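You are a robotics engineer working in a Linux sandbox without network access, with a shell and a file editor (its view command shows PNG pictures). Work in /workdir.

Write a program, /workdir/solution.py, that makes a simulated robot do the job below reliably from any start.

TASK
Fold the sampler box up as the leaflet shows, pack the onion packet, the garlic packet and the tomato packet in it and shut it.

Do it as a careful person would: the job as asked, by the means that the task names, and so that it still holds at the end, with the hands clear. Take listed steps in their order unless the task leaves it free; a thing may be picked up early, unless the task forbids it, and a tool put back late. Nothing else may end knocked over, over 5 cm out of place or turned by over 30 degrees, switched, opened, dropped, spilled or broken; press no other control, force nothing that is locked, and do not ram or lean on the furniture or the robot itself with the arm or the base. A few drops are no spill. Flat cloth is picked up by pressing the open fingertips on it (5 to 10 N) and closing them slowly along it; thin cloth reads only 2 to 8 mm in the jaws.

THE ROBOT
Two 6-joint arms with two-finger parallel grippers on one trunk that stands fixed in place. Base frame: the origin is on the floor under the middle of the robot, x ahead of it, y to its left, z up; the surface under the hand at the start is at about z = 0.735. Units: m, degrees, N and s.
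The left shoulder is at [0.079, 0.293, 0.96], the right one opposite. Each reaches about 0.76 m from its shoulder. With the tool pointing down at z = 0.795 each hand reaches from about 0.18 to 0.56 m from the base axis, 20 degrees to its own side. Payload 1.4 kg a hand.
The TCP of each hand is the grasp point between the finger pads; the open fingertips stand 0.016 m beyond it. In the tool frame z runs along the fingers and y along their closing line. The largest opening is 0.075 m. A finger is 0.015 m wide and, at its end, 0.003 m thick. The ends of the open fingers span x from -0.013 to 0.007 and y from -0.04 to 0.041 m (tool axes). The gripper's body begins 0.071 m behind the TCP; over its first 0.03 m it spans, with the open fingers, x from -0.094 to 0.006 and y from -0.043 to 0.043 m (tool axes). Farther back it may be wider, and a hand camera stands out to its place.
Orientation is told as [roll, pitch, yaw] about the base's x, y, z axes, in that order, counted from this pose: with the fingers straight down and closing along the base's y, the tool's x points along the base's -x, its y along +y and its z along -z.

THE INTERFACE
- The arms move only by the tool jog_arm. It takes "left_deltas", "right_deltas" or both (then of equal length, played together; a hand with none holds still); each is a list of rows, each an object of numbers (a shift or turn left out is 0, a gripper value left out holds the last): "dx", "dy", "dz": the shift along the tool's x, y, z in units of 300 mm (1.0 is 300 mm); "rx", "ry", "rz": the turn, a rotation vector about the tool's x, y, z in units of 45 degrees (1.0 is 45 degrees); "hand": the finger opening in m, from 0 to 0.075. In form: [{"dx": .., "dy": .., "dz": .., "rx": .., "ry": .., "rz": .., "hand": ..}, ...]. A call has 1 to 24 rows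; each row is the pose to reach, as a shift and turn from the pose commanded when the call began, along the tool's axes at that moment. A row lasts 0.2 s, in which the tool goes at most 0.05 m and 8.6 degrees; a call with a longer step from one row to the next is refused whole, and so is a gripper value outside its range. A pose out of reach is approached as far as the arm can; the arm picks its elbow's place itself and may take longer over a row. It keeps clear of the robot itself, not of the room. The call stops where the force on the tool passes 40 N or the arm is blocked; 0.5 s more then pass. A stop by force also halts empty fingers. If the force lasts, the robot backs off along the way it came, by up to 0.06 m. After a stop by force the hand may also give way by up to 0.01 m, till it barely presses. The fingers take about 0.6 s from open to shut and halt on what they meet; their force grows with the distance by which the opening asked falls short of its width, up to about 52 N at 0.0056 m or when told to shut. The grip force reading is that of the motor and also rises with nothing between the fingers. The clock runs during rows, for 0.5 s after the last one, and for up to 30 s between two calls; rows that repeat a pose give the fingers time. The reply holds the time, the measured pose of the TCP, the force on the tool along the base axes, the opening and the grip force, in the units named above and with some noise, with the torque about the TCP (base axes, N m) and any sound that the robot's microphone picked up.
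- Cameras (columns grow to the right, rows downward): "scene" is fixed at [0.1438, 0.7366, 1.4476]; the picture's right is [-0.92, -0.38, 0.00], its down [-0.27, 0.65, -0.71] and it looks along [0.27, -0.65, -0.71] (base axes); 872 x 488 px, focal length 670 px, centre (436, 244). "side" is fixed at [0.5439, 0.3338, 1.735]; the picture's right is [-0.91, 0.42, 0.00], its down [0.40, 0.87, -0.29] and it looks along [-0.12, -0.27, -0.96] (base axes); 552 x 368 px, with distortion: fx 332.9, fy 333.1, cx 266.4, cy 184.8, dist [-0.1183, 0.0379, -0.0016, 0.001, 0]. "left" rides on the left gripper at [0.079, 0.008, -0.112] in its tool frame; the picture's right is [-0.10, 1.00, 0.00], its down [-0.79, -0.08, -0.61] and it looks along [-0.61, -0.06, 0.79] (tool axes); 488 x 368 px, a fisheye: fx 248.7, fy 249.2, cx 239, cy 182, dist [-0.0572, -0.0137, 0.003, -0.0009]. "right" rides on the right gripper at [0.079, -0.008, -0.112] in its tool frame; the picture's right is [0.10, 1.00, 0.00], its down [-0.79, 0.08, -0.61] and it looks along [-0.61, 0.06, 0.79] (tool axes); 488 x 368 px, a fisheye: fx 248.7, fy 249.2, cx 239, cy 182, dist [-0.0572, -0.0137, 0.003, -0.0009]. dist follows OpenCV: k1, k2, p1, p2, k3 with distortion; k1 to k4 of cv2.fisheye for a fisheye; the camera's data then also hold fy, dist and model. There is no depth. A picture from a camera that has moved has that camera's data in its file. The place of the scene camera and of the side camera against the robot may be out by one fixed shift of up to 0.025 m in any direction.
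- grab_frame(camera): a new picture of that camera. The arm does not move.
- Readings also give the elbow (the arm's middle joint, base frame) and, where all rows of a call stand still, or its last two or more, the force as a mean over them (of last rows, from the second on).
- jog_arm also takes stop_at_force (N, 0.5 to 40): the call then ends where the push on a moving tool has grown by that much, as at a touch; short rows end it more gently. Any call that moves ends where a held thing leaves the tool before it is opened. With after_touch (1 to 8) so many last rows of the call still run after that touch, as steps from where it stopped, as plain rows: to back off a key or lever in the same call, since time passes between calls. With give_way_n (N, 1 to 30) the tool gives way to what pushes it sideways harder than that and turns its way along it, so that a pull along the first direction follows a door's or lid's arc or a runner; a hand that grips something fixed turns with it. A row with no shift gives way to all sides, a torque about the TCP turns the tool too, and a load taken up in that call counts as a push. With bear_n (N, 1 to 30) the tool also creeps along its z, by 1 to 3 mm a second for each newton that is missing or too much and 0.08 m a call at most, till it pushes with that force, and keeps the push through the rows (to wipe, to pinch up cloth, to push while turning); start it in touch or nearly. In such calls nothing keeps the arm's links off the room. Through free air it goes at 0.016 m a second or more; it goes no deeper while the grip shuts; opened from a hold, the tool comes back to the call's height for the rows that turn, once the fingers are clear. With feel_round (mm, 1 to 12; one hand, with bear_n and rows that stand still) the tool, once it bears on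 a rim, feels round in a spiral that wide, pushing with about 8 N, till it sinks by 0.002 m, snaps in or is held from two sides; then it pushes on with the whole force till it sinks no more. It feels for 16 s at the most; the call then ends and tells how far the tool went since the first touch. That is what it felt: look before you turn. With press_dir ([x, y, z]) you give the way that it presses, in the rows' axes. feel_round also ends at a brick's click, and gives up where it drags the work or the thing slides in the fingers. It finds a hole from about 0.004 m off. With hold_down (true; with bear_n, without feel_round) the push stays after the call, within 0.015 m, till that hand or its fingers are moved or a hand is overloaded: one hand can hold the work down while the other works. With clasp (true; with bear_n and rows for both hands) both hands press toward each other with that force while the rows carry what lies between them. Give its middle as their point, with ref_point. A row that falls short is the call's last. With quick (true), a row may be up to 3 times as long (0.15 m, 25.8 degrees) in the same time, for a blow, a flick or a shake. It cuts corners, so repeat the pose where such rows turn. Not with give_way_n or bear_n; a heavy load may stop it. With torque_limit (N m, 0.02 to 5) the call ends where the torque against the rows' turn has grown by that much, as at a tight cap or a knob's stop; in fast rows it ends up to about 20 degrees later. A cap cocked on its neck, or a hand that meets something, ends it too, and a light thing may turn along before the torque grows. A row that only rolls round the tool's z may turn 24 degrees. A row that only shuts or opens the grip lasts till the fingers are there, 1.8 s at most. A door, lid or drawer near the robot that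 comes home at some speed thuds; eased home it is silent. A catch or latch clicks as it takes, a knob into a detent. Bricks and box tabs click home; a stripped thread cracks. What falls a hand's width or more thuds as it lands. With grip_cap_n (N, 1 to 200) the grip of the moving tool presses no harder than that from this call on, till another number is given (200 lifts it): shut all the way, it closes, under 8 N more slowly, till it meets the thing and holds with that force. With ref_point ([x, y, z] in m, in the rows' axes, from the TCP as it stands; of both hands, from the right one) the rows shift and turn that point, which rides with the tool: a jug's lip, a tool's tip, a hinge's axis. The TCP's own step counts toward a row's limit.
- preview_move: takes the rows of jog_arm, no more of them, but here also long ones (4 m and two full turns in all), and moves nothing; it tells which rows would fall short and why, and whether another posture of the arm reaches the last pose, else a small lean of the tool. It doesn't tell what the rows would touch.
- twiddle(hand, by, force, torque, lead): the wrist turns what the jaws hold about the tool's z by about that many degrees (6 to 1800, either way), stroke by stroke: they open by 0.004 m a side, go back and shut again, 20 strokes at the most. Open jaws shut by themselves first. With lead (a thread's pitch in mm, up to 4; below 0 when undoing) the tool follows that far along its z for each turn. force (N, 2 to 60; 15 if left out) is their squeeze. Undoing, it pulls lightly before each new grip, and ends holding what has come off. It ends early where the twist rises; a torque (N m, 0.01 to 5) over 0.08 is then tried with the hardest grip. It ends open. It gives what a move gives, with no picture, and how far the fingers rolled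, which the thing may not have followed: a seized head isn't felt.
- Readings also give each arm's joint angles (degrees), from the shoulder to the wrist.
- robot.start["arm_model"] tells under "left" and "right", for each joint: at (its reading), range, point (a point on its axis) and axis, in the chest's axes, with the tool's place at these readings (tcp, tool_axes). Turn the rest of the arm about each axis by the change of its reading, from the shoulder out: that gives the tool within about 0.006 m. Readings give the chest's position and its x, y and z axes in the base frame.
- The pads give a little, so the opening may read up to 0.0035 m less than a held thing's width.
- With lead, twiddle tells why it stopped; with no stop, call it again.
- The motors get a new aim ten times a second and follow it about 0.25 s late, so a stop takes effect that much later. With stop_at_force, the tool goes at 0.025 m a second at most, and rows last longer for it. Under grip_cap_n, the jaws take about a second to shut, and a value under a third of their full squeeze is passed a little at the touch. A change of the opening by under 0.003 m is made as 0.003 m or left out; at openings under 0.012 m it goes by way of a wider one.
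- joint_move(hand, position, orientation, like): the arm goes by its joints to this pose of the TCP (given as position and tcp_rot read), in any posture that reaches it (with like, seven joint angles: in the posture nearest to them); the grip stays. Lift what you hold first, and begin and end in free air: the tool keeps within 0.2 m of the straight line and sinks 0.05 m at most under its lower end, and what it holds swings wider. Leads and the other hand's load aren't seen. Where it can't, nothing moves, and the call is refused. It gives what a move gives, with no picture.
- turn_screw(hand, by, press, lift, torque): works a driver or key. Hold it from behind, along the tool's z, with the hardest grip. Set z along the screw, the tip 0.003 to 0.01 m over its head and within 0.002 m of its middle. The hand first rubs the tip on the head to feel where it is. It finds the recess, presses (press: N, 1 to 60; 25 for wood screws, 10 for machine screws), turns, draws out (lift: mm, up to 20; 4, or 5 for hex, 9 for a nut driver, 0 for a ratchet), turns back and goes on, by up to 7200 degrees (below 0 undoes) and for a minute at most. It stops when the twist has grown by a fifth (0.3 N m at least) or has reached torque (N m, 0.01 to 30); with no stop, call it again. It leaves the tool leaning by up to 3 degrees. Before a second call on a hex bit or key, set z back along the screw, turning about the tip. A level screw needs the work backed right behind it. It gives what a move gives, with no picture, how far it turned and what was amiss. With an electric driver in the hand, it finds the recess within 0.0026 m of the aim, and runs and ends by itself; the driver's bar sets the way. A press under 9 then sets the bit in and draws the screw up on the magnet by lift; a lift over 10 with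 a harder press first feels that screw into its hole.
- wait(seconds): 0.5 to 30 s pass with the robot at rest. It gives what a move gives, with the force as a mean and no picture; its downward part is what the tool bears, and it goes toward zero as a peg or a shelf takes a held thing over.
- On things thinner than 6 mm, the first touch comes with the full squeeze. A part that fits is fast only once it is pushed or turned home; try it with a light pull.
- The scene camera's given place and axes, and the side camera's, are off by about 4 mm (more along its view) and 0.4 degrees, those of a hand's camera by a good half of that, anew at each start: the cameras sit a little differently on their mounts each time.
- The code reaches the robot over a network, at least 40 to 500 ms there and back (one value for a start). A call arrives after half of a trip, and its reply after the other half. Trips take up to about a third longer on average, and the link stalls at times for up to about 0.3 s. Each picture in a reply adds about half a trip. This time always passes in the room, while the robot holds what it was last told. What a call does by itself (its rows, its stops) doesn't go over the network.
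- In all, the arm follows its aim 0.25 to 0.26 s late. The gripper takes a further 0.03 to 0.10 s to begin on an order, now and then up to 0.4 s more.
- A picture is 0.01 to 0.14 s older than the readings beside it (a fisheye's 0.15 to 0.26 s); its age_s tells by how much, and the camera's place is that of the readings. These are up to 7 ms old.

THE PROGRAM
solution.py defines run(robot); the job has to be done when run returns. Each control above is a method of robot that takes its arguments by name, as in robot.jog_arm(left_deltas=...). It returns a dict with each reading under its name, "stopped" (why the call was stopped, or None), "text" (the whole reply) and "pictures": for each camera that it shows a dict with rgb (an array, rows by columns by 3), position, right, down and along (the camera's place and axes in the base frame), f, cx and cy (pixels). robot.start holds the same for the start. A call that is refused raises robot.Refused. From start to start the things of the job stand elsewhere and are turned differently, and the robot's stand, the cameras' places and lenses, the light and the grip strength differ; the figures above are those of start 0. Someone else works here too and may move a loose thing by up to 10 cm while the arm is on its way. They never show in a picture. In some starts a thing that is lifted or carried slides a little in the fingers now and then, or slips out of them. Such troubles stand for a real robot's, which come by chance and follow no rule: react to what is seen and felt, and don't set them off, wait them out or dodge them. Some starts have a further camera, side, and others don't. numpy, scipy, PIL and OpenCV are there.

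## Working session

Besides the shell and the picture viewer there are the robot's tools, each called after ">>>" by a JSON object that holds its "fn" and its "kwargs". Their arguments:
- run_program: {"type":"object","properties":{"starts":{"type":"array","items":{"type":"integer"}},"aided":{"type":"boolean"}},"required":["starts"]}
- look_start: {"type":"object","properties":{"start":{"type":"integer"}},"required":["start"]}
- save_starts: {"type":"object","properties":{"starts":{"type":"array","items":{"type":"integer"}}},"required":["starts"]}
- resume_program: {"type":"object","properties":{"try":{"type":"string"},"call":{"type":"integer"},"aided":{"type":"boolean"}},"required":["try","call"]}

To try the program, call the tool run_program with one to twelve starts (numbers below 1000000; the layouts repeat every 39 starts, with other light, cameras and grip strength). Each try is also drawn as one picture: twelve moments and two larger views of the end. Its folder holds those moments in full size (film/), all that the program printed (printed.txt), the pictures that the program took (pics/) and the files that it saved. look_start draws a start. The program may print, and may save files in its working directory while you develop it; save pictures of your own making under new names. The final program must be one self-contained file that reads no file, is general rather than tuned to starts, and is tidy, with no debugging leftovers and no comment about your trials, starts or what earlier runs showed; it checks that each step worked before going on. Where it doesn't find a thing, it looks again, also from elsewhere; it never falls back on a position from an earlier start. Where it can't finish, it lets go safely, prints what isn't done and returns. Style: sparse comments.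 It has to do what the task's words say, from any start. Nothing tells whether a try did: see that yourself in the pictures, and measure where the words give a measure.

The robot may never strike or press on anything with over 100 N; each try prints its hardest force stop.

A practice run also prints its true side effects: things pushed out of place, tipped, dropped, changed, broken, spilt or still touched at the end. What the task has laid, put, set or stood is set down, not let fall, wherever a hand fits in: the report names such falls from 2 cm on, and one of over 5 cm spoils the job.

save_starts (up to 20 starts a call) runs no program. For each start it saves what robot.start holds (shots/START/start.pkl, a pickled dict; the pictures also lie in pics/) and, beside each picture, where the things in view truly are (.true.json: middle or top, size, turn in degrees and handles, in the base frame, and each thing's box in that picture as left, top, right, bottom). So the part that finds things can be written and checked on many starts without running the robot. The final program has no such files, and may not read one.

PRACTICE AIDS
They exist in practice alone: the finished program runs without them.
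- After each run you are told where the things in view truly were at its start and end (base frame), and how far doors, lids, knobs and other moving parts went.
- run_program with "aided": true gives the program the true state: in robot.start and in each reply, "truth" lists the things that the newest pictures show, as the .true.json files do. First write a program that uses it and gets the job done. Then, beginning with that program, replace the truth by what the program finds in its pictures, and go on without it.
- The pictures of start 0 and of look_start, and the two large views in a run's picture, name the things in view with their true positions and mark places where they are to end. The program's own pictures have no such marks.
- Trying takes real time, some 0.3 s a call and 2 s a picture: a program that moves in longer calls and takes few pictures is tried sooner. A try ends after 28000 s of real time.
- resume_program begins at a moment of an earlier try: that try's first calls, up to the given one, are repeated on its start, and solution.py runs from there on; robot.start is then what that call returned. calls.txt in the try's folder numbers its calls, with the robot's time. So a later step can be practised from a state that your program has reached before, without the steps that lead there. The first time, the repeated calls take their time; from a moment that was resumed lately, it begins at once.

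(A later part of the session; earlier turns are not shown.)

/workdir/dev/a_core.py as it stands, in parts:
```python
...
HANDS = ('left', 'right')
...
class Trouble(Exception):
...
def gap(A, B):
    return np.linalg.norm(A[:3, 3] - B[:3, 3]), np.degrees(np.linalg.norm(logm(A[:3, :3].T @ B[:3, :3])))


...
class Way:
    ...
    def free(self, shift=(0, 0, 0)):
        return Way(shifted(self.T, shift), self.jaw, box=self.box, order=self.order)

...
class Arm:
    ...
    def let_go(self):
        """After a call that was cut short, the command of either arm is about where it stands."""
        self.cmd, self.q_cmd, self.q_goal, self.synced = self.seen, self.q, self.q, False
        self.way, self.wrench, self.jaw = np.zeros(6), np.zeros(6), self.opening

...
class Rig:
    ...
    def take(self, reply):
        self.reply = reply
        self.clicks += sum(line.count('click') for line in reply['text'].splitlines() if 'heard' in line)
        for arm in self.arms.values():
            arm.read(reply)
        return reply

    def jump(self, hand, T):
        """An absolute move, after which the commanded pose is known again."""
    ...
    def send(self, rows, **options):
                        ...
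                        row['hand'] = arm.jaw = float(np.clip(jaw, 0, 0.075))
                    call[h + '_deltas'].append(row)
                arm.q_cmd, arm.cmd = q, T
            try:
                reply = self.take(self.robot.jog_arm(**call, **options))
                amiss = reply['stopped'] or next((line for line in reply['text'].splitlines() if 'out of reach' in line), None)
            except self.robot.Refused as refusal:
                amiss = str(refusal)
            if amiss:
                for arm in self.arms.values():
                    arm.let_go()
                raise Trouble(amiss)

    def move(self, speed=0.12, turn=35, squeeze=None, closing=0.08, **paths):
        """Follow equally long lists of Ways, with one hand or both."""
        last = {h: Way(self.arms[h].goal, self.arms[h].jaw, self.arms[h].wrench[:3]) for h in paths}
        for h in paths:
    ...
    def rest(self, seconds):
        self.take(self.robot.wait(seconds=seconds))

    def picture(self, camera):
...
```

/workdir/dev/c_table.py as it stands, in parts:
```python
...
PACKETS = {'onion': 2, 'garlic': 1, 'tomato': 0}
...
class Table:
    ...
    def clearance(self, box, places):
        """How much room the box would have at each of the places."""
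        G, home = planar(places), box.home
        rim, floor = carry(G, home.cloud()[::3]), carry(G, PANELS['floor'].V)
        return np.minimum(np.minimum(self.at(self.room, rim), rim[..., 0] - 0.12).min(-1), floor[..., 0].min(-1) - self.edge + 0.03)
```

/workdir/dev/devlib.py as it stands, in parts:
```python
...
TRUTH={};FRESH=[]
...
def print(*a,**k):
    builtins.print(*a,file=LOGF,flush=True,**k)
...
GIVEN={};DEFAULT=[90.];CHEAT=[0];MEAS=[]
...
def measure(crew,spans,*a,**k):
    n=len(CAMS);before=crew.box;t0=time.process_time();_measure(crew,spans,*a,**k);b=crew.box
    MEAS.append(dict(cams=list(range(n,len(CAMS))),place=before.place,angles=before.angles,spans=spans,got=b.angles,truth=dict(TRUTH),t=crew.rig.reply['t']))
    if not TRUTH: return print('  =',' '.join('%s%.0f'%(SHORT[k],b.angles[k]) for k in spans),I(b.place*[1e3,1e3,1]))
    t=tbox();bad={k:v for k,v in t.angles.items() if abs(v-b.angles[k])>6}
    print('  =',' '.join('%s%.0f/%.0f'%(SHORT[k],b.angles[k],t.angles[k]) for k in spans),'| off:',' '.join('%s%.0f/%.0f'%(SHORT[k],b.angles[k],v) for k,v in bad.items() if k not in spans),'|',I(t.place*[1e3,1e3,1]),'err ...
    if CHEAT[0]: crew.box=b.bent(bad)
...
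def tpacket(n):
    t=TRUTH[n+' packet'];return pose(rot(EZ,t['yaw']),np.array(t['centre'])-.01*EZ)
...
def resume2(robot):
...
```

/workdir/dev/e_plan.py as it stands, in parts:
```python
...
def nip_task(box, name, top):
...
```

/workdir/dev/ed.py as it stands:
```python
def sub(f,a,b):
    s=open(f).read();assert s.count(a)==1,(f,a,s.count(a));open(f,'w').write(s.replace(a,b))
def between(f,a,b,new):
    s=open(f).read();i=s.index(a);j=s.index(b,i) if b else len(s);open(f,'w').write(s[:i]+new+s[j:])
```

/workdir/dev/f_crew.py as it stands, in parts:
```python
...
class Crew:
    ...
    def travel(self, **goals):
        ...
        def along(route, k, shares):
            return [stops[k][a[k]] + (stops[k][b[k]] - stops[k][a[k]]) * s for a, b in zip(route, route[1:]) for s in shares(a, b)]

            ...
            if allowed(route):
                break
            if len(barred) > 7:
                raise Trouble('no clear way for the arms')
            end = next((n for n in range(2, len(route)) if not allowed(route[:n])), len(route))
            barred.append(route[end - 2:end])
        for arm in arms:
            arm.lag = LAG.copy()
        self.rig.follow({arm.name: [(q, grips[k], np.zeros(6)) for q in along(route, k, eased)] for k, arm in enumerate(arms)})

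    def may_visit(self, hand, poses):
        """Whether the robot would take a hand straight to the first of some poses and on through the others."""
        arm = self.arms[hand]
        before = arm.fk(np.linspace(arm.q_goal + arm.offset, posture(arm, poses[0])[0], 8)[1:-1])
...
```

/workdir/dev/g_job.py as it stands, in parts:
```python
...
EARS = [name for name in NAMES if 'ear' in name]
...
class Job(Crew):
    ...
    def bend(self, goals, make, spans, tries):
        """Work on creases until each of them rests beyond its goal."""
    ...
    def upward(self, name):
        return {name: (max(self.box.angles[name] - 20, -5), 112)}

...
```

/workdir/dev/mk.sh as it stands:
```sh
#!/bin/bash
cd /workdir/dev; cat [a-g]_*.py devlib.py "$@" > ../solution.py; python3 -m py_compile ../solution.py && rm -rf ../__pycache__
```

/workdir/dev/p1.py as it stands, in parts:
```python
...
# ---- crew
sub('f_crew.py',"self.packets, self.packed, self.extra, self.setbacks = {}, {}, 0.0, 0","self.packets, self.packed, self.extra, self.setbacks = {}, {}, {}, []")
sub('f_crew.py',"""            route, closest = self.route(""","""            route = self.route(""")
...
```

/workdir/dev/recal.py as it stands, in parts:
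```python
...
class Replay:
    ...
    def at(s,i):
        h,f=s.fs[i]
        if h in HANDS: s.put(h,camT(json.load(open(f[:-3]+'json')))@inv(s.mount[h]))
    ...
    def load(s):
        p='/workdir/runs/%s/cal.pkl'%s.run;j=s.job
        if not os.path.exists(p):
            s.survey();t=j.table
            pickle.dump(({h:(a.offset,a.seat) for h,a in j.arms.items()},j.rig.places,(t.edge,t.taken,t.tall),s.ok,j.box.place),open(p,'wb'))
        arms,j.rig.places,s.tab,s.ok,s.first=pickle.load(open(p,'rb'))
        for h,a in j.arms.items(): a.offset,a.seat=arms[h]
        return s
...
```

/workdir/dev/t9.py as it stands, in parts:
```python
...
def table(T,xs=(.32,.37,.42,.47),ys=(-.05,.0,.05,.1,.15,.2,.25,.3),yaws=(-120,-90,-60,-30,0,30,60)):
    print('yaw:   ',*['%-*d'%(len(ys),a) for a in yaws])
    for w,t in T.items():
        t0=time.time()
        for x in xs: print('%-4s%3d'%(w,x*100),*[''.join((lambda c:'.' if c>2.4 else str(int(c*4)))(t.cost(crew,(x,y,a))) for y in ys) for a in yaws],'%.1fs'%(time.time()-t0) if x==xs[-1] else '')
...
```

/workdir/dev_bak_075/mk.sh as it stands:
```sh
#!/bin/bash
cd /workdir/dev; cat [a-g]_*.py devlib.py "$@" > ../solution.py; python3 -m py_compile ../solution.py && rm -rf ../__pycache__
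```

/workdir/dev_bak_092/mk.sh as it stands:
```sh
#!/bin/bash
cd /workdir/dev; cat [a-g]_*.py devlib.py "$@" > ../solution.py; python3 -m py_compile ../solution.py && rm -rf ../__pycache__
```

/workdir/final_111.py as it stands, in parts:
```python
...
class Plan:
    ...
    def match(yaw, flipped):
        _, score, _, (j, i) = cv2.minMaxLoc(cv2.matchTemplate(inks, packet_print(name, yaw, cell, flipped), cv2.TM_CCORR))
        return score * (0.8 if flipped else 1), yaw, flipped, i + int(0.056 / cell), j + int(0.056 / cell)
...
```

```bash
cd /workdir/dev && cat > t48.py <<'E'
from recal import *
r=Replay('111_start400004').load()
num=lambda i:int(os.path.basename(r.fs[i][1]).split('_')[0])
for i in range(len(r.fs)-1):
    if r.fs[i][0]=='left' and r.fs[i+1][0]=='scene' and num(i)>200:
        r.at(i);T=r.job.arms['left'].tool;print(num(i),np.round(T[:3,3],3),np.round(T[:3,2],2),np.round(r.job.arms['left'].seen[:3,3],3))
E
python3 t48.py; sed -n '/- the box/,/- seeing the box/p' b_box.py | sed -n 60,135p
```

```text
236 [0.33  0.274 0.854] [ 0.18  0.09 -0.98] [0.33  0.283 0.852]
310 [0.438 0.064 0.855] [-0.04  0.03 -1.  ] [0.444 0.076 0.846]
332 [0.264 0.062 0.852] [ 0.2  -0.17 -0.96] [0.273 0.067 0.848]
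358 [0.485 0.284 0.854] [-0.15 -0.34 -0.93] [0.484 0.297 0.846]
383 [0.353 0.033 0.812] [ 0.    0.04 -1.  ] [0.359 0.045 0.805]
402 [0.375 0.044 0.813] [ 0.21  0.04 -0.98] [0.381 0.056 0.805]
420 [0.374 0.051 0.814] [ 0.21  0.04 -0.98] [0.38  0.063 0.806]
512 [0.491 0.204 0.903] [-0.04 -0.55 -0.83] [0.494 0.218 0.894]
624 [0.46  0.153 0.909] [-0.05 -0.16 -0.99] [0.464 0.166 0.901]
651 [0.256 0.1   0.914] [ 0.1  -0.55 -0.83] [0.265 0.106 0.913]
678 [0.255 0.099 0.905] [ 0.08 -0.12 -0.99] [0.263 0.105 0.903]
705 [0.255 0.124 0.908] [ 0.1  -0.55 -0.83] [0.262 0.129 0.907]
732 [0.46  0.13  0.912] [-0.04 -0.16 -0.99] [0.464 0.143 0.903]
737 [0.253 0.122 0.908] [ 0.09 -0.15 -0.98] [0.26  0.127 0.907]
764 [0.253 0.151 0.895] [ 0.07 -0.12 -0.99] [0.259 0.156 0.894]
818 [0.256 0.1   0.912] [ 0.1  -0.55 -0.83] [0.264 0.105 0.91 ]
931 [0.459 0.132 0.913] [-0.03 -0.55 -0.83] [0.465 0.144 0.905]
958 [0.459 0.107 0.914] [-0.02 -0.55 -0.83] [0.466 0.119 0.906]
985 [0.458 0.155 0.907] [-0.03 -0.55 -0.83] [0.463 0.167 0.9  ]
1012 [0.46  0.102 0.918] [-0.04 -0.16 -0.99] [0.466 0.115 0.909]
1036 [0.459 0.126 0.913] [-0.04 -0.16 -0.99] [0.464 0.139 0.904]
1063 [0.458 0.153 0.907] [-0.05 -0.16 -0.99] [0.462 0.166 0.899]
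1090 [0.456 0.132 0.911] [-0.03 -0.55 -0.83] [0.462 0.145 0.903]
1117 [0.462 0.105 0.916] [-0.03 -0.55 -0.83] [0.469 0.118 0.908]
1144 [0.458 0.155 0.908] [-0.02 -0.55 -0.83] [0.463 0.167 0.9  ]
1171 [0.458 0.103 0.918] [-0.04 -0.16 -0.99] [0.463 0.117 0.91 ]
PANELS = blank()
NAMES = list(PANELS)
RIM = np.vstack([p.rim for p in PANELS.values()])
RIM_NORMALS = np.vstack([p.rim_normals for p in PANELS.values()])
RIM_OWNER = np.concatenate([[i] * len(p.rim) for i, p in enumerate(PANELS.values())])
TABS = (np.abs(np.abs(RIM[:, 0]) - 0.0525) < 0.018) & (RIM[:, 1] < -0.1679)
RIM[TABS, 1] -= 0.003


def lineage(name):
    return [] if name is None else [name] + lineage(PANELS[name].parent)


MOVED_BY = {n: np.array([n in lineage(m) for m in NAMES]) for n in NAMES}


class Box:
    """Where the box lies and how far each crease is bent, in degrees."""

    def __init__(self, T, angles=None):
        self.T, self.angles = T, dict(angles or dict.fromkeys(NAMES[1:], 0.0))
        self.frames = {'floor': T}
        for name in NAMES[1:]:
            p = PANELS[name]
            self.frames[name] = self.frames[p.parent] @ about(p.hinge, p.axis, self.angles[name])
        self.stack = np.array([self.frames[n] for n in NAMES])

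    @staticmethod
    def lying(x, y, yaw, angles=None):
        return Box(pose(rot(EZ, yaw), (x, y, TABLE + HALF)), angles)

    @property
    def place(self):
        return np.array([*self.T[:2, 3], np.degrees(np.arctan2(self.T[1, 0], self.T[0, 0]))])

    @property
    def home(self):
        """The same box at the origin, where strokes are laid out."""
        return Box.lying(0, 0, 0, self.angles)

    def slope(self, name):
        return sum(self.angles.get(n, 0) for n in lineage(name))

    def bent(self, changes):
        return Box(self.T, {**self.angles, **changes})

    def crease(self, name):
        """Axes at a crease, fixed to the parent: x along it, y out over the unbent panel, z up from it."""
        p = PANELS[name]
        return self.frames[p.parent] @ pose(np.column_stack([p.axis, p.out, EZ]), p.hinge)

    def cloud(self, names=NAMES):
        return np.vstack([carry(self.frames[n], PANELS[n].cloud) for n in names])

    def cast(self, eye, P):
        """How far beyond each point the ray from the eye meets each panel, inf for a miss."""
        rays = P - eye
        length = np.linalg.norm(rays, axis=1)
        hits = np.full((len(NAMES), len(P)), np.inf)
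        for i, name in enumerate(NAMES):
            F = self.frames[name]
            o, d = (eye - F[:3, 3]) @ F[:3, :3], rays @ F[:3, :3]
            s = -o[2] / np.where(np.abs(d[:, 2]) < 1e-9, 1e-9, d[:, 2])
            met = (s > 0) & (PANELS[name].outside(o + s[:, None] * d) < 0.0005)
            hits[i, met] = ((s - 1) * length)[met]
        return hits


# ---------------------------------------------------------------- seeing the box
```

```bash
cd /workdir/runs; for d in 111_* 09[78]_*; do echo -n "$d: "; grep joint_move $d/calls.txt | awk '{printf "%s ", $1}'; echo; done; grep -v "grab_frame\|jog_arm\|preview_move\|wait\|joint_move" 111_*/calls.txt | head; grep -c . 111_start400004/calls.txt; grep "s [a-z_]* ." 111_*/calls.txt | head
```

```text
111_start400001: 1 2 520 521 547 548 
111_start400004: 1 2 
111_start400007: 1 2 86 87 343 344 499 500 545 546 925 926 
111_start400010: 1 2 421 422 448 449 476 477 
111_start400013: 1 2 141 142 414 415 751 752 
111_start400016: 1 2 380 381 472 473 
111_start400019: 1 2 142 143 503 504 549 550 
111_start400022: 1 2 86 87 
111_start400025: 1 2 410 411 551 552 607 608 787 788 840 841 
111_start400028: 1 2 544 545 
111_start400031: 1 2 502 503 712 713 1104 1105 
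111_start400034: 1 2 205 206 489 490 904 905 978 979 
097_start190: 1 2 141 142 171 172 245 246 403 404 492 493 863 864 
097_start191: 1 2 205 206 504 505 865 866 1056 1057 
097_start192: 1 2 84 85 133 134 201 202 423 424 571 572 727 728 
097_start194: 1 2 162 163 796 797 
097_start196: 1 2 146 147 755 756 947 948 1082 1083 
097_start199: 1 2 84 85 150 151 441 442 
097_start202: 1 2 488 489 565 566 658 659 774 775 
097_start205: 1 2 185 186 324 325 458 459 570 571 640 641 
097_start208: 1 2 86 87 415 416 462 463 1057 1058 
097_start213: 1 2 344 345 
097_start217: 1 2 484 485 635 636 683 684 755 756 829 830 902 903 
097_start223: 1 2 86 87 521 522 
098_start11978: 1 2 572 573 617 618 888 889 931 932 
098_start13004: 1 2 
098_start2242: 1 2 221 222 458 459 653 654 910 911 
098_start30327: 1 2 515 516 903 904 
098_start3457: 1 2 105 106 171 172 199 200 337 338 402 403 562 563 631 632 746 747 
098_start351066: 1 2 103 104 
098_start39523: 1 2 461 462 635 636 965 966 
098_start5070: 1 2 219 220 528 529 881 882 
098_start585037: 1 2 241 242 
098_start780449: 1 2 107 108 452 453 768 769 1148 1149 1176 1177 
098_start8231: 1 2 246 247 490 491 
098_start97523: 1 2 86 87 383 384 541 542 732 733 853 854 
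1154
```

```bash
cd /workdir/dev && cat > t48.py <<'E'
from recal import *
r=Replay('111_start400004').load()
num=lambda i:int(os.path.basename(r.fs[i][1]).split('_')[0])
for i in range(len(r.fs)-1):
    h=r.fs[i][0]
    if h in HANDS and 430<num(i)<640:
        r.at(i);T=r.job.arms[h].tool;print(num(i),h,np.round(T[:3,3],3),np.round(T[:3,2],2))
print(r.job.parks)
E
python3 t48.py
```

```text
431 right [ 0.3   -0.334  0.975] [-0.   -0.02 -1.  ]
434 left [0.362 0.076 0.905] [-0.01  0.01 -1.  ]
435 right [ 0.235 -0.103  0.907] [ 0.15  0.15 -0.98]
440 right [0.376 0.04  0.856] [ 0.42  0.31 -0.85]
453 left [0.338 0.197 0.819] [-0.   -0.32 -0.95]
454 right [0.381 0.055 0.872] [ 0.42  0.3  -0.86]
457 left [0.361 0.141 0.905] [-0.  0. -1.]
458 right [ 0.249 -0.048  0.906] [ 0.12  0.17 -0.98]
463 right [0.359 0.016 0.877] [ 0.26  0.42 -0.87]
496 left [0.305 0.346 0.998] [ 0.01 -0.15 -0.99]
497 right [ 0.302 -0.322  0.973] [ 0.14  0.24 -0.96]
500 left [0.372 0.152 0.959] [ 0.03 -0.14 -0.99]
501 right [ 0.254 -0.027  0.967] [ 0.24  0.39 -0.89]
506 right [ 0.425 -0.151  0.965] [ 0.14  0.23 -0.96]
509 right [ 0.354 -0.193  0.945] [ 0.14  0.24 -0.96]
512 left [0.491 0.204 0.903] [-0.04 -0.55 -0.83]
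522 left [0.453 0.121 0.895] [-0.04 -0.55 -0.84]
523 right [ 0.302 -0.324  0.974] [ 0.14  0.24 -0.96]
526 left [0.338 0.145 0.958] [ 0.01 -0.14 -0.99]
527 right [ 0.229 -0.039  0.952] [ 0.22  0.38 -0.9 ]
532 right [ 0.338 -0.002  0.974] [ 0.12  0.63 -0.77]
565 left [0.305 0.344 0.999] [ 0.01 -0.15 -0.99]
566 right [ 0.303 -0.323  0.977] [ 0.14  0.24 -0.96]
569 left [0.342 0.1   0.966] [ 0.02 -0.14 -0.99]
570 right [ 0.233 -0.062  0.955] [ 0.36  0.54 -0.76]
575 right [ 0.351 -0.008  0.969] [ 0.37  0.61 -0.7 ]
608 left [0.304 0.345 0.999] [ 0.01 -0.15 -0.99]
609 right [ 0.299 -0.324  0.974] [ 0.14  0.24 -0.96]
612 left [0.345 0.098 0.964] [ 0.02 -0.14 -0.99]
613 right [ 0.234 -0.062  0.956] [ 0.36  0.54 -0.76]
618 right [ 0.427 -0.151  0.966] [ 0.14  0.24 -0.96]
621 right [ 0.357 -0.193  0.945] [ 0.14  0.23 -0.96]
624 left [0.46  0.153 0.909] [-0.05 -0.16 -0.99]
635 left [0.304 0.345 0.999] [ 0.02 -0.15 -0.99]
636 right [ 0.301 -0.323  0.974] [ 0.14  0.24 -0.96]
639 left [0.338 0.144 0.959] [ 0.03 -0.15 -0.99]
{'left': array([[-0.9961947 , -0.08715574,  0.        ,  0.3       ],
       [-0.08715574,  0.9961947 ,  0.        ,  0.33      ],
       [ 0.        ,  0.        , -1.        ,  0.975     ],
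       [ 0.        ,  0.        ,  0.        ,  1.        ]]), 'right': array([[-0.9961947 ,  0.08715574,  0.        ,  0.3       ],
       [ 0.08715574,  0.9961947 ,  0.        , -0.33      ],
       [ 0.        ,  0.        , -1.        ,  0.975     ],
       [ 0.        ,  0.        ,  0.        ,  1.        ]])}
```

```bash
cd /workdir && cat > solution.py <<'E'
def run(robot):
    s=robot.start
    print(repr(s.get('stopped')));print(s['text'][:700])
E
```

```text
(no output)
```

>>> {"fn": "resume_program", "kwargs": {"try": "111_start400004", "call": 452}}

```text
start 400004: the program ran to its end; ended at 720 s after 0 calls; force stops 0; side effects: sampler is still touched; sampler inner is still touched; picture: runs/117_start400004/film.png
truly, at the start (base frame, m): sampler box middle [0.342, 0.111, 0.736], turned -12.0 degrees; onion packet middle [0.524, -0.096, 0.751], turned -150.0 degrees; sampler box inside top [0.342, 0.112, 0.738], turned -12.0 degrees; garlic packet middle [0.45, -0.144, 0.751], turned -147.0 degrees; tomato packet middle [0.376, -0.191, 0.751], turned -144.0 degrees; sampler box front wall middle [0.322, 0.02, 0.736], turned to -0.0 degrees (shut 90.0, open 0.0); sampler box left side middle [0.224, 0.136, 0.736], turned to 0.0 degrees (shut 90.0, open 0.0); sampler box wall top middle [0.317, -0.006, 0.736], turned to -0.0 degrees (shut 90.0, open 0.0); sampler box back wall middle [0.361, 0.201, 0.736], turned to -0.0 degrees (shut 90.0, open 0.0); packet tray middle [0.45, -0.144, 0.74], turned 123.0 degrees; sampler box left front ear middle [0.204, 0.043, 0.736], turned to -0.0 degrees (shut 90.0, open 0.0); sampler box inner wall middle [0.311, -0.032, 0.736], turned to 0.0 degrees (shut 90.0, open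 0.0); sampler box right side middle [0.459, 0.085, 0.736], turned to 0.0 degrees (shut 90.0, open 0.0); sampler box left back ear middle [0.244, 0.226, 0.736], turned to 0.0 degrees (shut 90.0, open 0.0); sampler box right front ear middle [0.439, -0.007, 0.736], turned to -0.0 degrees (shut 90.0, open 0.0); sampler box right back ear middle [0.478, 0.176, 0.736], turned to 0.0 degrees (shut 90.0, open 0.0)
truly, at the end (base frame, m): sampler box middle [0.383, 0.188, 0.736], turned 1.0 degrees; onion packet middle [0.524, -0.096, 0.751], turned -150.0 degrees; sampler box inside top [0.383, 0.19, 0.738], turned 1.0 degrees; garlic packet middle [0.45, -0.144, 0.751], turned -147.0 degrees; tomato packet middle [0.376, -0.191, 0.751], turned -144.0 degrees; sampler box wall top middle [0.384, 0.123, 0.783], turned to 92.0 degrees (shut 90.0, open 0.0); sampler box inner wall middle [0.384, 0.149, 0.78], turned to 5.2 degrees (shut 90.0, open 0.0); sampler box front wall middle [0.384, 0.119, 0.76], turned to 90.5 degrees (shut 90.0, open 0.0); sampler box left back ear middle [0.311, 0.263, 0.76], turned to 67.9 degrees (shut 90.0, open 0.0); sampler box back wall middle [0.383, 0.281, 0.737], turned to 0.3 degrees (shut 90.0, open 0.0); sampler box left front ear middle [0.317, 0.122, 0.76], turned to 90.0 degrees (shut 90.0, open 0.0); sampler box left side middle [0.287, 0.187, 0.76], turned to 89.8 degrees (shut 90.0, open 0.0); sampler box right front ear middle [0.451, 0.123, 0.76], turned to 90.0 degrees (shut 90.0, open 0.0); sampler box right back ear middle [0.454, 0.263, 0.76], turned to 70.0 degrees (shut 90.0, open 0.0); sampler box right side middle [0.48, 0.189, 0.76], turned to 90.0 degrees (shut 90.0, open 0.0); sampler box lid middle [0.382, 0.368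, 0.737], turned to -0.3 degrees (shut 90.0, open 0.0)
truly, parts that move: sampler box front wall turns from 90 (shut) to 0 (open) degrees: -0 at the start, -0 to 93.7 on the way, 90.5 at the end; sampler box left side turns from 90 (shut) to 0 (open) degrees: 0 at the start, 0 to 91.7 on the way, 89.8 at the end; sampler box wall top turns from 90 (shut) to 0 (open) degrees: -0 at the start, -0 to 98.7 on the way, 92 at the end; sampler box back wall turns from 90 (shut) to 0 (open) degrees: -0 at the start, -0 to 0.3 on the way, 0.3 at the end; sampler box left front ear turns from 90 (shut) to 0 (open) degrees: -0 at the start, -0 to 116.1 on the way, 90 at the end; sampler box inner wall turns from 90 (shut) to 0 (open) degrees: 0 at the start, -0.9 to 15.8 on the way, 5.2 at the end; sampler box right side turns from 90 (shut) to 0 (open) degrees: 0 at the start, 0 to 91.6 on the way, 90 at the end; sampler box left back ear turns from 90 (shut) to 0 (open) degrees: 0 at the start, 0 to 67.9 on the way, 67.9 at the end
None
t: 719.5
left_position: [0.3506, 0.2355, 0.7538]
left_tcp_rot: [-13.3, 14.7, 42.7]
left_force: [0.0, -0.3, 3.1]
left_mean force: [-0.17, 0.5, 2.43]
left_wrist_torque: [0.06, -0.09, 0.01]
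left_opening: 0.0
left_grip_force: 41.3
left_joint angles: [-3.6, 36.3, 0.0, 119.7, 26.8, 70.4, 40.3]
left_elbow: [0.2361, 0.3111, 1.173]
right_position: [0.3612, 0.1493, 0.8139]
right_tcp_rot: [8.7, -17.6, -3.8]
right_force: [-1.3, -2.9, 5.4]
right_mean force: [-1.97, -3.17, 5.24]
right_wrist_torque: [-0.03, -0.02, -0.01]
right_opening: 0.0
right_grip_force: 41.2
right_joint angles: [55.5, 58.6, 0.0, 54.9, 49.7, 100.3, 56.4]
right_elbow: [0.1991, -0.098, 1.0982]
chest position: [-0.0001, -0.0002, 0.9599]
ch
```

```bash
cp /workdir/final_111.py /workdir/solution.py; cd /workdir/runs; ls -d */log.pkl | wc -l; python3 - <<'E'
import pickle,glob,collections,re
c=collections.Counter()
for f in glob.glob('/workdir/runs/*/log.pkl'):
    try: d=pickle.load(open(f,'rb'))
    except Exception as e: continue
    for e in d[1]:
        t=e['r']['text'];s=e['r'].get('stopped')
        for l in t.splitlines():
            if not re.match(r'(t|left_|right_|chest|picture)',l): c[(bool(s),re.sub(r'[-\d.]+','#',l)[:170])]+=1
for k,v in c.most_common(30): print(v,k)
E
```

```text
168Traceback (most recent call last):
  File "<stdin>", line 7, in <module>
KeyError: 'text'
```

```bash
cd /workdir && cat > solution.py <<'E'
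def run(robot):
    for s in (robot.start,robot.wait(seconds=1),robot.wait(seconds=1)):
        print(repr(s.get('stopped')),[l for l in s['text'].splitlines() if 'force' in l and 'grip' not in l or not l.startswith(('left_','right_','chest'))])
E
cd /workdir/runs; python3 - <<'E'
import pickle,glob,collections,re
c=collections.Counter()
for f in glob.glob('/workdir/runs/*/log.pkl'):
    try: d=pickle.load(open(f,'rb'))
    except Exception as e: continue
    if not isinstance(d,tuple) or len(d)<3: continue
    for e in d[1]:
        t=e['r'].get('text','');s=e['r'].get('stopped')
        for l in t.splitlines():
            if not re.match(r'(t:|left_|right_|chest|picture)',l): c[(bool(s),re.sub(r'[-\d.]+','#',l)[:170])]+=1
for k,v in c.most_common(30): print(v,k)
E
```

```text
26880 (False, "left joints allow a turn about the tool's z of: [#, #]")
19573 (False, "right joints allow a turn about the tool's z of: [#, #]")
5632 (False, 'stops so far: #, the hardest at # N')
3723 (False, 'stops so far: #')
185 (True, "left joints allow a turn about the tool's z of: [#, #]")
119 (True, 'stopped in row # (left hand): the held thing left the tool; the commanded pose is now the measured one')
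98 (True, "right joints allow a turn about the tool's z of: [#, #]")
51 (False, 'heard: click, click')
49 (True, 'stops so far: #, the hardest at # N')
36 (True, 'stops so far: #')
31 (True, 'stopped in row # (right hand): the held thing left the tool; the commanded pose is now the measured one')
18 (True, 'stopped in row # (left hand): the force on the tool passed its limit at # N (the readings are from after the stop); the commanded pose is now the measured one')
15 (False, 'the right forearm leant on something, up to # N')
13 (True, 'stopped in row # (right hand): the arm was blocked (hand on something outside); the commanded pose is now the measured one')
11 (False, 'right hand out of reach, approached as far as the arm can: row # (row #: the arm would meet the other arm; short by # m and # degrees)')
11 (False, 'the left forearm leant on something, up to # N')
9 (False, 'left hand out of reach, approached as far as the arm can: row # (row #: the arm would meet the other arm; short by # m and # degrees)')
8 (True, 'stopped in row # (right hand): the force on the tool passed its limit at # N (the readings are from after the stop); the commanded pose is now the measured one')
8 (False, "right hand out of reach, approached as far as the arm can: row # (row #: the arm would meet the robot's body; short by # m and # degrees)")
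6 (True, 'stopped in row # (right hand): the arm was blocked; the commanded pose is now the measured one')
6 (False, "left hand out of reach, approached as far as the arm can: row # (row #: the arm would meet the robot's body; short by # m and # degrees)")
5 (True, 'heard: click, click')
4 (True, 'stopped in row # (left hand): the arm was blocked; the commanded pose is now the measured one')
3 (True, 'stopped in row # (left hand): the arm was blocked (hand on something outside); the commanded pose is now the measured one')
3 (True, 'left hand out of reach, approached as far as the arm can: row # (row #: the arm would meet the other arm; short by # m and # degrees)')
3 (True, 'right hand out of reach, approached as far as the arm can: row # (row #: the arm would meet the other arm; short by # m and # degrees)')
3 (True, 'stopped in row # (left hand): the arm was blocked (arm near the other arm); the commanded pose is now the measured one')
2 (False, "right hand out of reach, approached as far as the arm can: row # (row #: the arm can't take that pose from this posture; short by # m and # degrees)")
1 (False, 'heard: thud')
1 (True, 'stopped (left hand): the force on the tool passed its limit at # N (the readings are from after the stop); the commanded pose is now the measured one')
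```

>>> {"fn": "resume_program", "kwargs": {"try": "111_start400004", "call": 451}}

```text
start 400004: the program ran to its end; ended at 721 s after 2 calls; force stops 0; side effects: sampler is still touched; sampler inner is still touched; picture: runs/118_start400004/film.png
truly, at the start (base frame, m): sampler box middle [0.342, 0.111, 0.736], turned -12.0 degrees; onion packet middle [0.524, -0.096, 0.751], turned -150.0 degrees; sampler box inside top [0.342, 0.112, 0.738], turned -12.0 degrees; garlic packet middle [0.45, -0.144, 0.751], turned -147.0 degrees; tomato packet middle [0.376, -0.191, 0.751], turned -144.0 degrees; sampler box front wall middle [0.322, 0.02, 0.736], turned to -0.0 degrees (shut 90.0, open 0.0); sampler box left side middle [0.224, 0.136, 0.736], turned to 0.0 degrees (shut 90.0, open 0.0); sampler box wall top middle [0.317, -0.006, 0.736], turned to -0.0 degrees (shut 90.0, open 0.0); sampler box back wall middle [0.361, 0.201, 0.736], turned to -0.0 degrees (shut 90.0, open 0.0); packet tray middle [0.45, -0.144, 0.74], turned 123.0 degrees; sampler box left front ear middle [0.204, 0.043, 0.736], turned to -0.0 degrees (shut 90.0, open 0.0); sampler box inner wall middle [0.311, -0.032, 0.736], turned to 0.0 degrees (shut 90.0, open 0.0); sampler box right side middle [0.459, 0.085, 0.736], turned to 0.0 degrees (shut 90.0, open 0.0); sampler box left back ear middle [0.244, 0.226, 0.736], turned to 0.0 degrees (shut 90.0, open 0.0); sampler box right front ear middle [0.439, -0.007, 0.736], turned to -0.0 degrees (shut 90.0, open 0.0); sampler box right back ear middle [0.478, 0.176, 0.736], turned to 0.0 degrees (shut 90.0, open 0.0)
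truly, at the end (base frame, m): sampler box middle [0.383, 0.188, 0.736], turned 1.0 degrees; onion packet middle [0.524, -0.096, 0.751], turned -150.0 degrees; sampler box inside top [0.383, 0.19, 0.738], turned 1.0 degrees; garlic packet middle [0.45, -0.144, 0.751], turned -147.0 degrees; tomato packet middle [0.376, -0.191, 0.751], turned -144.0 degrees; sampler box wall top middle [0.384, 0.123, 0.783], turned to 90.3 degrees (shut 90.0, open 0.0); sampler box inner wall middle [0.384, 0.149, 0.781], turned to 5.1 degrees (shut 90.0, open 0.0); sampler box front wall middle [0.384, 0.119, 0.76], turned to 90.5 degrees (shut 90.0, open 0.0); sampler box left back ear middle [0.311, 0.263, 0.76], turned to 67.9 degrees (shut 90.0, open 0.0); sampler box back wall middle [0.383, 0.281, 0.737], turned to 0.3 degrees (shut 90.0, open 0.0); sampler box left front ear middle [0.317, 0.122, 0.76], turned to 90.0 degrees (shut 90.0, open 0.0); sampler box left side middle [0.287, 0.187, 0.76], turned to 89.6 degrees (shut 90.0, open 0.0); sampler box right front ear middle [0.451, 0.123, 0.76], turned to 90.0 degrees (shut 90.0, open 0.0); sampler box right back ear middle [0.454, 0.263, 0.76], turned to 70.0 degrees (shut 90.0, open 0.0); sampler box right side middle [0.48, 0.189, 0.76], turned to 89.9 degrees (shut 90.0, open 0.0); sampler box lid middle [0.382, 0.368, 0.737], turned to -0.3 degrees (shut 90.0, open 0.0)
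truly, parts that move: sampler box front wall turns from 90 (shut) to 0 (open) degrees: -0 at the start, -0 to 93.7 on the way, 90.5 at the end; sampler box left side turns from 90 (shut) to 0 (open) degrees: 0 at the start, 0 to 91.7 on the way, 89.6 at the end; sampler box wall top turns from 90 (shut) to 0 (open) degrees: -0 at the start, -0 to 98.7 on the way, 90.3 at the end; sampler box back wall turns from 90 (shut) to 0 (open) degrees: -0 at the start, -0 to 0.3 on the way, 0.3 at the end; sampler box left front ear turns from 90 (shut) to 0 (open) degrees: -0 at the start, -0 to 116.1 on the way, 90 at the end; sampler box inner wall turns from 90 (shut) to 0 (open) degrees: 0 at the start, -0.9 to 15.8 on the way, 5.1 at the end; sampler box right side turns from 90 (shut) to 0 (open) degrees: 0 at the start, 0 to 91.6 on the way, 89.9 at the end; sampler box left back ear turns from 90 (shut) to 0 (open) degrees: 0 at the start, 0 to 67.9 on the way, 67.9 at the end
None ['t: 717.3', 'left_force: [-0.9, -0.2, 23.1]', 'left_mean force: [-1.16, 0.42, 21.9]', 'right_force: [0.4, 1.7, 29.5]', 'right_mean force: [-1.48, -0.28, 28.88]', "left joints allow a turn about the tool's z of: [170.0, -50.0]", "right joints allow a turn about the tool's z of: [60.0, -100.0]"]
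None ['t: 719.5', 'left_force: [0.1, 0.6, 2.9]', 'left_mean force: [0.01, 0.56, 2.44]', 'right_force: [-1.2, -3.6, 6.1]', 'right_mean force: [-1.82, -3.3, 5.41]']
None ['t: 721.2', 'left_force: [-0.1, 0.6, 2.8]', 'left_mean force: [0.02, -0.07, 1.82]', 'right_force: [-1.8, -3.1, 5.0]', 'right_mean force: [-1.86, -3.23, 5.27]']
```

```bash
cp /workdir/final_111.py /workdir/solution.py
```

```text
(no output)
```

```bash
cd /workdir/runs; python3 - <<'E'
import pickle,glob,collections,re,numpy as np
from scipy.spatial.transform import Rotation as R
n=0;big=[];free=[];hi=[]
for f in sorted(glob.glob('/workdir/runs/*/log.pkl')):
    try: d=pickle.load(open(f,'rb'))
    except Exception as e: continue
    if not isinstance(d,tuple) or len(d)<3 or int(f.split('/')[-2][:3])<60: continue
    L=d[1]
    for a,b in zip(L,L[1:]):
        t=b['r'].get('text','')
        if 'joints allow' not in t and 'left_mean force' in b['r']:
            n+=1
            F=lambda e,h:np.array(e['r'].get(h+'_mean force',e['r'][h+'_force']))
            dF=[np.linalg.norm(F(a,h)-F(b,h)) for h in('left','right')]
            m=max(np.linalg.norm(F(a,h)) for h in('left','right'))
            hi.append((m,max(dF)))
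            if max(dF)>7: big.append((f.split('/')[-2],b['r']['t'],round(b['r']['t']-a['r']['t'],1),[(round(np.linalg.norm(F(a,h))),round(np.linalg.norm(F(b,h))),round(1e3*np.linalg.norm(np.subtract(a['r'][h+'_position'],b['r'][h+'_position'])))) for h in('left','right')]))
        for h,A in b.get('arms',{}).items():
            if 'goal' in A and A['goal'][2,3]>0.89 and not b['r'].get('stopped') and 'joints allow' in t:
                free.append((np.linalg.norm(A['goal'][:3,3]-A['tool'][:3,3])*1e3,np.degrees(R.from_matrix(A['goal'][:3,:3].T@A['tool'][:3,:3]).magnitude()),f.split('/')[-2],b['r']['t']))
print(n,len(big));[print(x) for x in big[:40]]
hi=np.array(hi)
for lo in range(15,45,5): m=(hi[:,0]>=lo)&(hi[:,0]<lo+5);print(lo,m.sum(),(hi[m,1]>10).sum())
fr=np.array([x[:2] for x in free]);print(len(fr),np.percentile(fr,[50,90,99,99.5,99.9],axis=0).round(1))
c=collections.Counter(x[2] for x in free if x[0]>18 or x[1]>4.5);print(c)
E
```

```text
2627 7
('074_start28', 626.4, 3.8, [(20, 15, 28), (3, 3, 0)])
('074_start28', 1084.0, 3.8, [(4, 4, 0), (22, 18, 6)])
('075_start19', 1514.2, 3.7, [(21, 18, 1), (5, 5, 0)])
('075_start28', 1193.9, 3.8, [(5, 5, 0), (19, 16, 0)])
('092_start78', 789.1, 1.4, [(20, 20, 0), (12, 7, 1)])
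('094_start187', 173.8, 3.7, [(22, 19, 1), (5, 5, 0)])
('095_start184', 1629.2, 3.6, [(5, 5, 0), (20, 16, 1)])
15 1154 1
20 468 1
25 164 0
30 24 0
35 2 0
40 0 0
23998 [[  2.4   0.6]
 [  4.7   1.2]
 [ 24.8   5.3]
 [ 44.9  15.5]
 [114.6  37.5]]
Counter({'074_start4': 31, '094_start184': 11, '094_start189': 10, '064_start26': 9, '075_start39': 9, '075_start7': 9, '092_start78': 9, '074_start0': 8, '074_start2': 8, '075_start22': 8, '088_start39': 8, '092_start66': 8, '074_start14': 7, '074_start26': 7, '094_start182': 7, '064_start0': 6, '064_start28': 6, '088_start3': 6, '092_start55': 6, '092_start58': 6, '092_start62': 6, '094_start120': 6, '075_start28': 5, '088_start10': 5, '088_start23': 5, '094_start173': 5, '094_start176': 5, '094_start177': 5, '094_start186': 5, '064_start14': 4, '064_start2': 4, '064_start4': 4, '075_start19': 4, '080_start22': 4, '084_start22': 4, '088_start22': 4, '092_start41': 4, '092_start44': 4, '092_start57': 4, '092_start63': 4, '074_start28': 3, '075_start23': 3, '075_start27': 3, '088_start21': 3, '088_start28': 3, '088_start9': 3, '092_start52': 3, '092_start61': 3, '094_start185': 3, '094_start187': 3, '069_start0': 2, '070_start0': 2, '075_start21': 2, '075_start37': 2, '076_start22': 2, '081_start22': 2, '083_start22': 2, '085_start22': 2, '086_start22': 2, '087_start7': 2, '088_start37': 2, '088_start7': 2, '094_start181': 2, '110_start30327': 2, '075_start18': 1, '094_start188': 1, '108_start30327': 1, '115_start400004': 1})
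```

```bash
cd /workdir/dev && cat > t49.py <<'E'
# how far from the park pose the parked right hand stands, in each try (readings only)
import glob,json,os,sys,numpy as np
for d in sorted(glob.glob('/workdir/runs/111_*')+glob.glob('/workdir/runs/09[78]_*')):
    fs=sorted(glob.glob(d+'/pics/*_right.json')+glob.glob(d+'/pics/*_left.json'),key=lambda f:int(os.path.basename(f).split('_')[0]))
    out=[]
    for h,s in (('left',1),('right',-1)):
        P=[(int(os.path.basename(f).split('_')[0]),json.load(open(f))) for f in fs if h in os.path.basename(f)]
        P=[(n,np.array(j['position']),np.array(j['along'])) for n,j in P]
        P=[p for p in P if np.linalg.norm(p[1]-[.22,s*.32,1.087])<.07 and p[2][0]>.3]
        if len(P)<3: continue
        med=np.median([p[2] for p in P[:5]],0)
        out+=[(h[0],n,round(np.degrees(np.linalg.norm(a-med)))) for n,p,a in P if np.degrees(np.linalg.norm(a-med))>3.5]
    print(os.path.basename(d),len(out),out[:8])
E
python3 t49.py
```

```text
097_start190 0 []
097_start191 0 []
097_start192 0 []
097_start194 3 [('l', 942, 9), ('r', 49, 5), ('r', 952, 6)]
097_start196 1 [('l', 1399, 10)]
097_start199 0 []
097_start202 0 []
097_start205 0 []
097_start208 0 []
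097_start213 2 [('l', 866, 10), ('l', 1097, 15)]
097_start217 0 []
097_start223 0 []
098_start11978 0 []
098_start13004 0 []
098_start2242 0 []
098_start30327 1 [('l', 1195, 8)]
098_start3457 1 [('l', 1076, 18)]
098_start351066 0 []
098_start39523 1 [('l', 1068, 20)]
098_start5070 1 [('l', 1065, 21)]
098_start585037 2 [('l', 0, 4), ('l', 3, 4)]
098_start780449 1 [('l', 950, 17)]
098_start8231 2 [('l', 1231, 14), ('l', 1235, 14)]
098_start97523 0 []
111_start400001 0 []
111_start400004 47 [('l', 496, 7), ('l', 565, 7), ('l', 608, 7), ('l', 635, 7), ('l', 662, 6), ('l', 689, 6), ('l', 716, 7), ('l', 748, 7)]
111_start400007 1 [('l', 1025, 20)]
111_start400010 0 []
111_start400013 0 []
111_start400016 0 []
111_start400019 0 []
111_start400022 2 [('r', 50, 6), ('r', 867, 4)]
111_start400025 0 []
111_start400028 0 []
111_start400031 2 [('r', 1039, 7), ('r', 1378, 5)]
111_start400034 0 []
```

```bash
cd /workdir/dev && python3 - <<'E'
from ed import *
sub('a_core.py',"""            if amiss:
                for arm in self.arms.values():
                    arm.let_go()
                raise Trouble(amiss)
""","""            if amiss:
                self.break_off(amiss)

    def break_off(self, reason):
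        for arm in self.arms.values():
            arm.let_go()
        raise Trouble(reason)
""")
sub('a_core.py',"""        self.take(self.robot.wait(seconds=seconds))
""","""        \"\"\"Under a heavy load the robot may ease off without a word, which resets its commanded poses.\"\"\"
        before = {h: np.linalg.norm(arm.force) for h, arm in self.arms.items()}
        self.take(self.robot.wait(seconds=seconds))
        if any(np.linalg.norm(arm.force) < before[h] - 12 for h, arm in self.arms.items()):
            self.break_off('the robot has eased off')
""")
sub('f_crew.py',"""along(route, k, eased)] for k, arm in enumerate(arms)})
""","""along(route, k, eased)] for k, arm in enumerate(arms)})
        for arm in arms:
            if arm.synced and np.greater(gap(arm.tool, arm.goal), (0.02, 5)).any():
                self.rig.jump(arm.name, arm.goal)
""")
E
sed -n 490,560p /workdir/runs/111_start400031/calls.txt | awk '{printf "%s %s %s;", $1,$2,substr($4,1,4)}'; cd /workdir/runs/111_start400031/pics; ls | awk -F_ '$1>=520 && $1<=590' | grep png | tr '\n' ' '
```

```text
490 688.6 jog_;491 691.1 jog_;492 695.7 jog_;493 697.1 jog_;494 697.2 prev;495 698.6 jog_;496 698.7 prev;497 700.2 jog_;498 700.2 prev;499 701.6 jog_;500 701.8 prev;501 704.4 jog_;502 705.1 join;503 705.9 join;504 706.0 grab;505 706.1 grab;506 706.4 prev;507 711.2 jog_;508 711.2 grab;509 711.3 grab;510 711.5 grab;511 711.6 grab;512 713.7 prev;513 718.5 jog_;514 718.6 grab;515 718.7 grab;516 719.0 prev;517 720.4 jog_;518 723.0 jog_;519 726.6 jog_;520 729.8 jog_;521 730.9 jog_;522 731.0 grab;523 731.1 grab;524 731.4 prev;525 736.1 jog_;526 736.2 grab;527 736.3 grab;528 736.4 grab;529 736.5 grab;530 738.3 prev;531 743.1 jog_;532 743.1 grab;533 743.2 grab;534 743.5 prev;535 744.9 jog_;536 747.5 jog_;537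 751.1 jog_;538 754.1 jog_;539 755.2 jog_;540 755.3 grab;541 755.4 grab;542 755.7 prev;543 760.5 jog_;544 760.5 grab;545 760.6 grab;546 760.7 grab;547 760.8 grab;548 762.8 prev;549 767.7 jog_;550 767.8 grab;551 767.9 grab;552 768.2 prev;553 769.6 jog_;554 772.2 jog_;555 775.8 jog_;556 778.9 jog_;557 780.0 jog_;558 780.1 grab;559 780.2 grab;560 780.5 prev;522_left.png 523_scene.png 539_left.png 540_right.png 543_left.png 544_right.png 545_scene.png 546_side.png 549_left.png 550_scene.png 557_left.png 558_right.png 561_left.png 562_right.png 563_scene.png 564_side.png 567_left.png 568_scene.png 575_left.png 576_right.png 579_left.png 580_right.png 581_scene.png 582_side.png 585_left.png 586_scene.png 
```

```bash
cd /workdir/dev && cat > y5.py <<'E'
def main(robot):
    GIVEN.update({**dict.fromkeys(EARS,68.),'left side':79.,'right side':80.});DEFAULT[0]=0.;crew=resume2(robot);VERBOSE[0]=1
    crew.rig.clicks=0
    crew.measure({'wall top':(-5,112)})
    crew.packets={n:tpacket(n) for n in PACKETS if n+' packet' in TRUTH}
    print(crew.table.clearance(crew.box,crew.box.place))
    crew.bend({'inner wall': 55}, lambda name: nip_task(crew.box, name, 138), lambda name: crew.upward('wall top'), 6)
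E
./mk.sh y5.py st.py
```

```text
(no output)
```

>>> {"fn": "resume_program", "kwargs": {"try": "111_start400031", "call": 511, "aided": true}}

```text
start 400031: the program ran to its end; ended at 828 s after 81 calls; force stops 0; side effects: none; picture: runs/119_start400031/film.png
truly, at the start (base frame, m): sampler box middle [0.352, 0.176, 0.736], turned -35.0 degrees; onion packet middle [0.312, -0.074, 0.751], turned -98.0 degrees; sampler box inside top [0.353, 0.177, 0.738], turned -35.0 degrees; garlic packet middle [0.304, -0.162, 0.751], turned -95.0 degrees; tomato packet middle [0.297, -0.249, 0.751], turned -92.0 degrees; sampler box front wall middle [0.298, 0.1, 0.736], turned to -0.0 degrees (shut 90.0, open 0.0); packet tray middle [0.304, -0.162, 0.74], turned 175.0 degrees; sampler box wall top middle [0.283, 0.078, 0.736], turned to -0.0 degrees (shut 90.0, open 0.0); sampler box inner wall middle [0.267, 0.057, 0.736], turned to 0.0 degrees (shut 90.0, open 0.0); sampler box left front ear middle [0.199, 0.168, 0.736], turned to -0.0 degrees (shut 90.0, open 0.0); sampler box left side middle [0.254, 0.245, 0.736], turned to 0.0 degrees (shut 90.0, open 0.0); sampler box right front ear middle [0.395, 0.029, 0.736], turned to -0.0 degrees (shut 90.0, open 0.0); sampler box right side middle [0.45, 0.107, 0.736], turned to 0.0 degrees (shut 90.0, open 0.0); sampler box back wall middle [0.405, 0.252, 0.736], turned to -0.0 degrees (shut 90.0, open 0.0); sampler box left back ear middle [0.307, 0.32, 0.736], turned to 0.0 degrees (shut 90.0, open 0.0); sampler box right back ear middle [0.503, 0.182, 0.736], turned to 0.0 degrees (shut 90.0, open 0.0)
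truly, at the end (base frame, m): sampler box middle [0.345, 0.225, 0.737], turned 178.0 degrees; onion packet middle [0.306, -0.108, 0.751], turned -95.0 degrees; sampler box inside top [0.345, 0.224, 0.738], turned 178.0 degrees; garlic packet middle [0.302, -0.196, 0.751], turned -92.0 degrees; tomato packet middle [0.297, -0.284, 0.751], turned -89.0 degrees; sampler box inner wall middle [0.348, 0.353, 0.764], turned to 10.4 degrees (shut 90.0, open 0.0); sampler box right back ear middle [0.27, 0.157, 0.763], turned to 80.5 degrees (shut 90.0, open 0.0); sampler box right front ear middle [0.275, 0.304, 0.763], turned to 68.3 degrees (shut 90.0, open 0.0); sampler box right side middle [0.246, 0.228, 0.76], turned to 84.0 degrees (shut 90.0, open 0.0); sampler box wall top middle [0.348, 0.343, 0.74], turned to 59.9 degrees (shut 90.0, open 0.0); sampler box front wall middle [0.347, 0.318, 0.736], turned to 0.0 degrees (shut 90.0, open 0.0); sampler box left front ear middle [0.42, 0.299, 0.764], turned to 70.5 degrees (shut 90.0, open 0.0); sampler box back wall middle [0.342, 0.133, 0.737], turned to -0.1 degrees (shut 90.0, open 0.0); sampler box right lid wing middle [0.23, 0.045, 0.737], turned to 0.3 degrees (shut 90.0, open 0.0); sampler box left back ear middle [0.419, 0.147, 0.764], turned to 67.0 degrees (shut 90.0, open 0.0); sampler box left side middle [0.445, 0.223, 0.76], turned to 80.8 degrees (shut 90.0, open 0.0)
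truly, parts that move: sampler box front wall turns from 90 (shut) to 0 (open) degrees: -0 at the start, -1.1 to 1 on the way, 0 at the end; sampler box wall top turns from 90 (shut) to 0 (open) degrees: -0 at the start, -0.1 to 107.2 on the way, 59.9 at the end; sampler box inner wall turns from 90 (shut) to 0 (open) degrees: 0 at the start, -0.6 to 24.4 on the way, 10.4 at the end; sampler box left front ear turns from 90 (shut) to 0 (open) degrees: -0 at the start, -19.4 to 129.8 on the way, 70.5 at the end; sampler box left side turns from 90 (shut) to 0 (open) degrees: 0 at the start, 0 to 145.2 on the way, 80.8 at the end; sampler box right front ear turns from 90 (shut) to 0 (open) degrees: -0 at the start, -17.9 to 123.1 on the way, 68.3 at the end; sampler box right side turns from 90 (shut) to 0 (open) degrees: 0 at the start, 0 to 144.5 on the way, 84 at the end; sampler box back wall turns from 90 (shut) to 0 (open) degrees: -0 at the start, -3.8 to 0.5 on the way, -0.1 at the end
```

```bash
cd /workdir/runs && cp ../final_111.py ../solution.py; cut -c1-200 119_start400031/log.txt | sed 's/ cpu.*//' | head -70
```

```text
111_start400031
  =  | off:  | 345,257,180 err 7,6,1 tilt 0
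  = T16/16 | off:  | 345,257,180 err 7,6,1 tilt 0
0.0
> inner wall left z -21,4,-98 x 98,1,-21 hold None err 6,11,1 t 728.0
   jaw 74.7/75.0 g0 e 4,-2,-3 F -2,1,14 x 0 lag 30 T12
   jaw 45.6/49.0 g5 e 3,0,-6 F 0,-6,14 x 0 lag 49 T45 I14
   jaw 74.7/75.0 g0 e -3,0,1 F 1,1,-2 x 0 lag 10 T19
  = T18/19 | off:  | 346,245,179 err 5,9,1 tilt 0
> inner wall left z 0,4,-100 x 100,0,0 hold None err 4,8,0 t 752.5
   jaw 74.5/75.0 g0 e 1,0,-5 F -1,1,15 x 0 lag 23 
   jaw 44.5/47.0 g4 e -2,2,-7 F 1,-8,15 x 0 lag 51 T55 I12
   jaw 39.3/47.0 g10 e -1,2,-6 F 1,-5,15 x 0 lag 52 T52 I17
   jaw 74.9/75.0 g0 e -2,-1,0 F 1,2,-2 x 0 lag 10 LF61 T26 I9
  = T32/26 | off: I2/9 | 345,224,179 err 6,8,0 tilt 0
> inner wall left z -21,4,-98 x 98,1,-21 hold None err 7,8,0 t 804.5
   jaw 74.7/75.0 g0 e 7,-1,-3 F -1,1,13 x 0 lag 29 
   jaw 38.8/44.2 g0 e 7,10,-8 F 3,-5,17 x 0 lag 40 T87 I24
   jaw 20.1/44.2 g2 e 6,14,-12 F 0,-3,12 x 0 lag 34 LF74 RF72 T107 I21
   jaw 74.7/75.0 g0 e -4,-2,1 F 1,1,-3 x 0 lag 9 LF70 T60
  = T66/60 | off: LF64/70 I2/10 | 345,225,178 err 7,8,1 tilt 0
```

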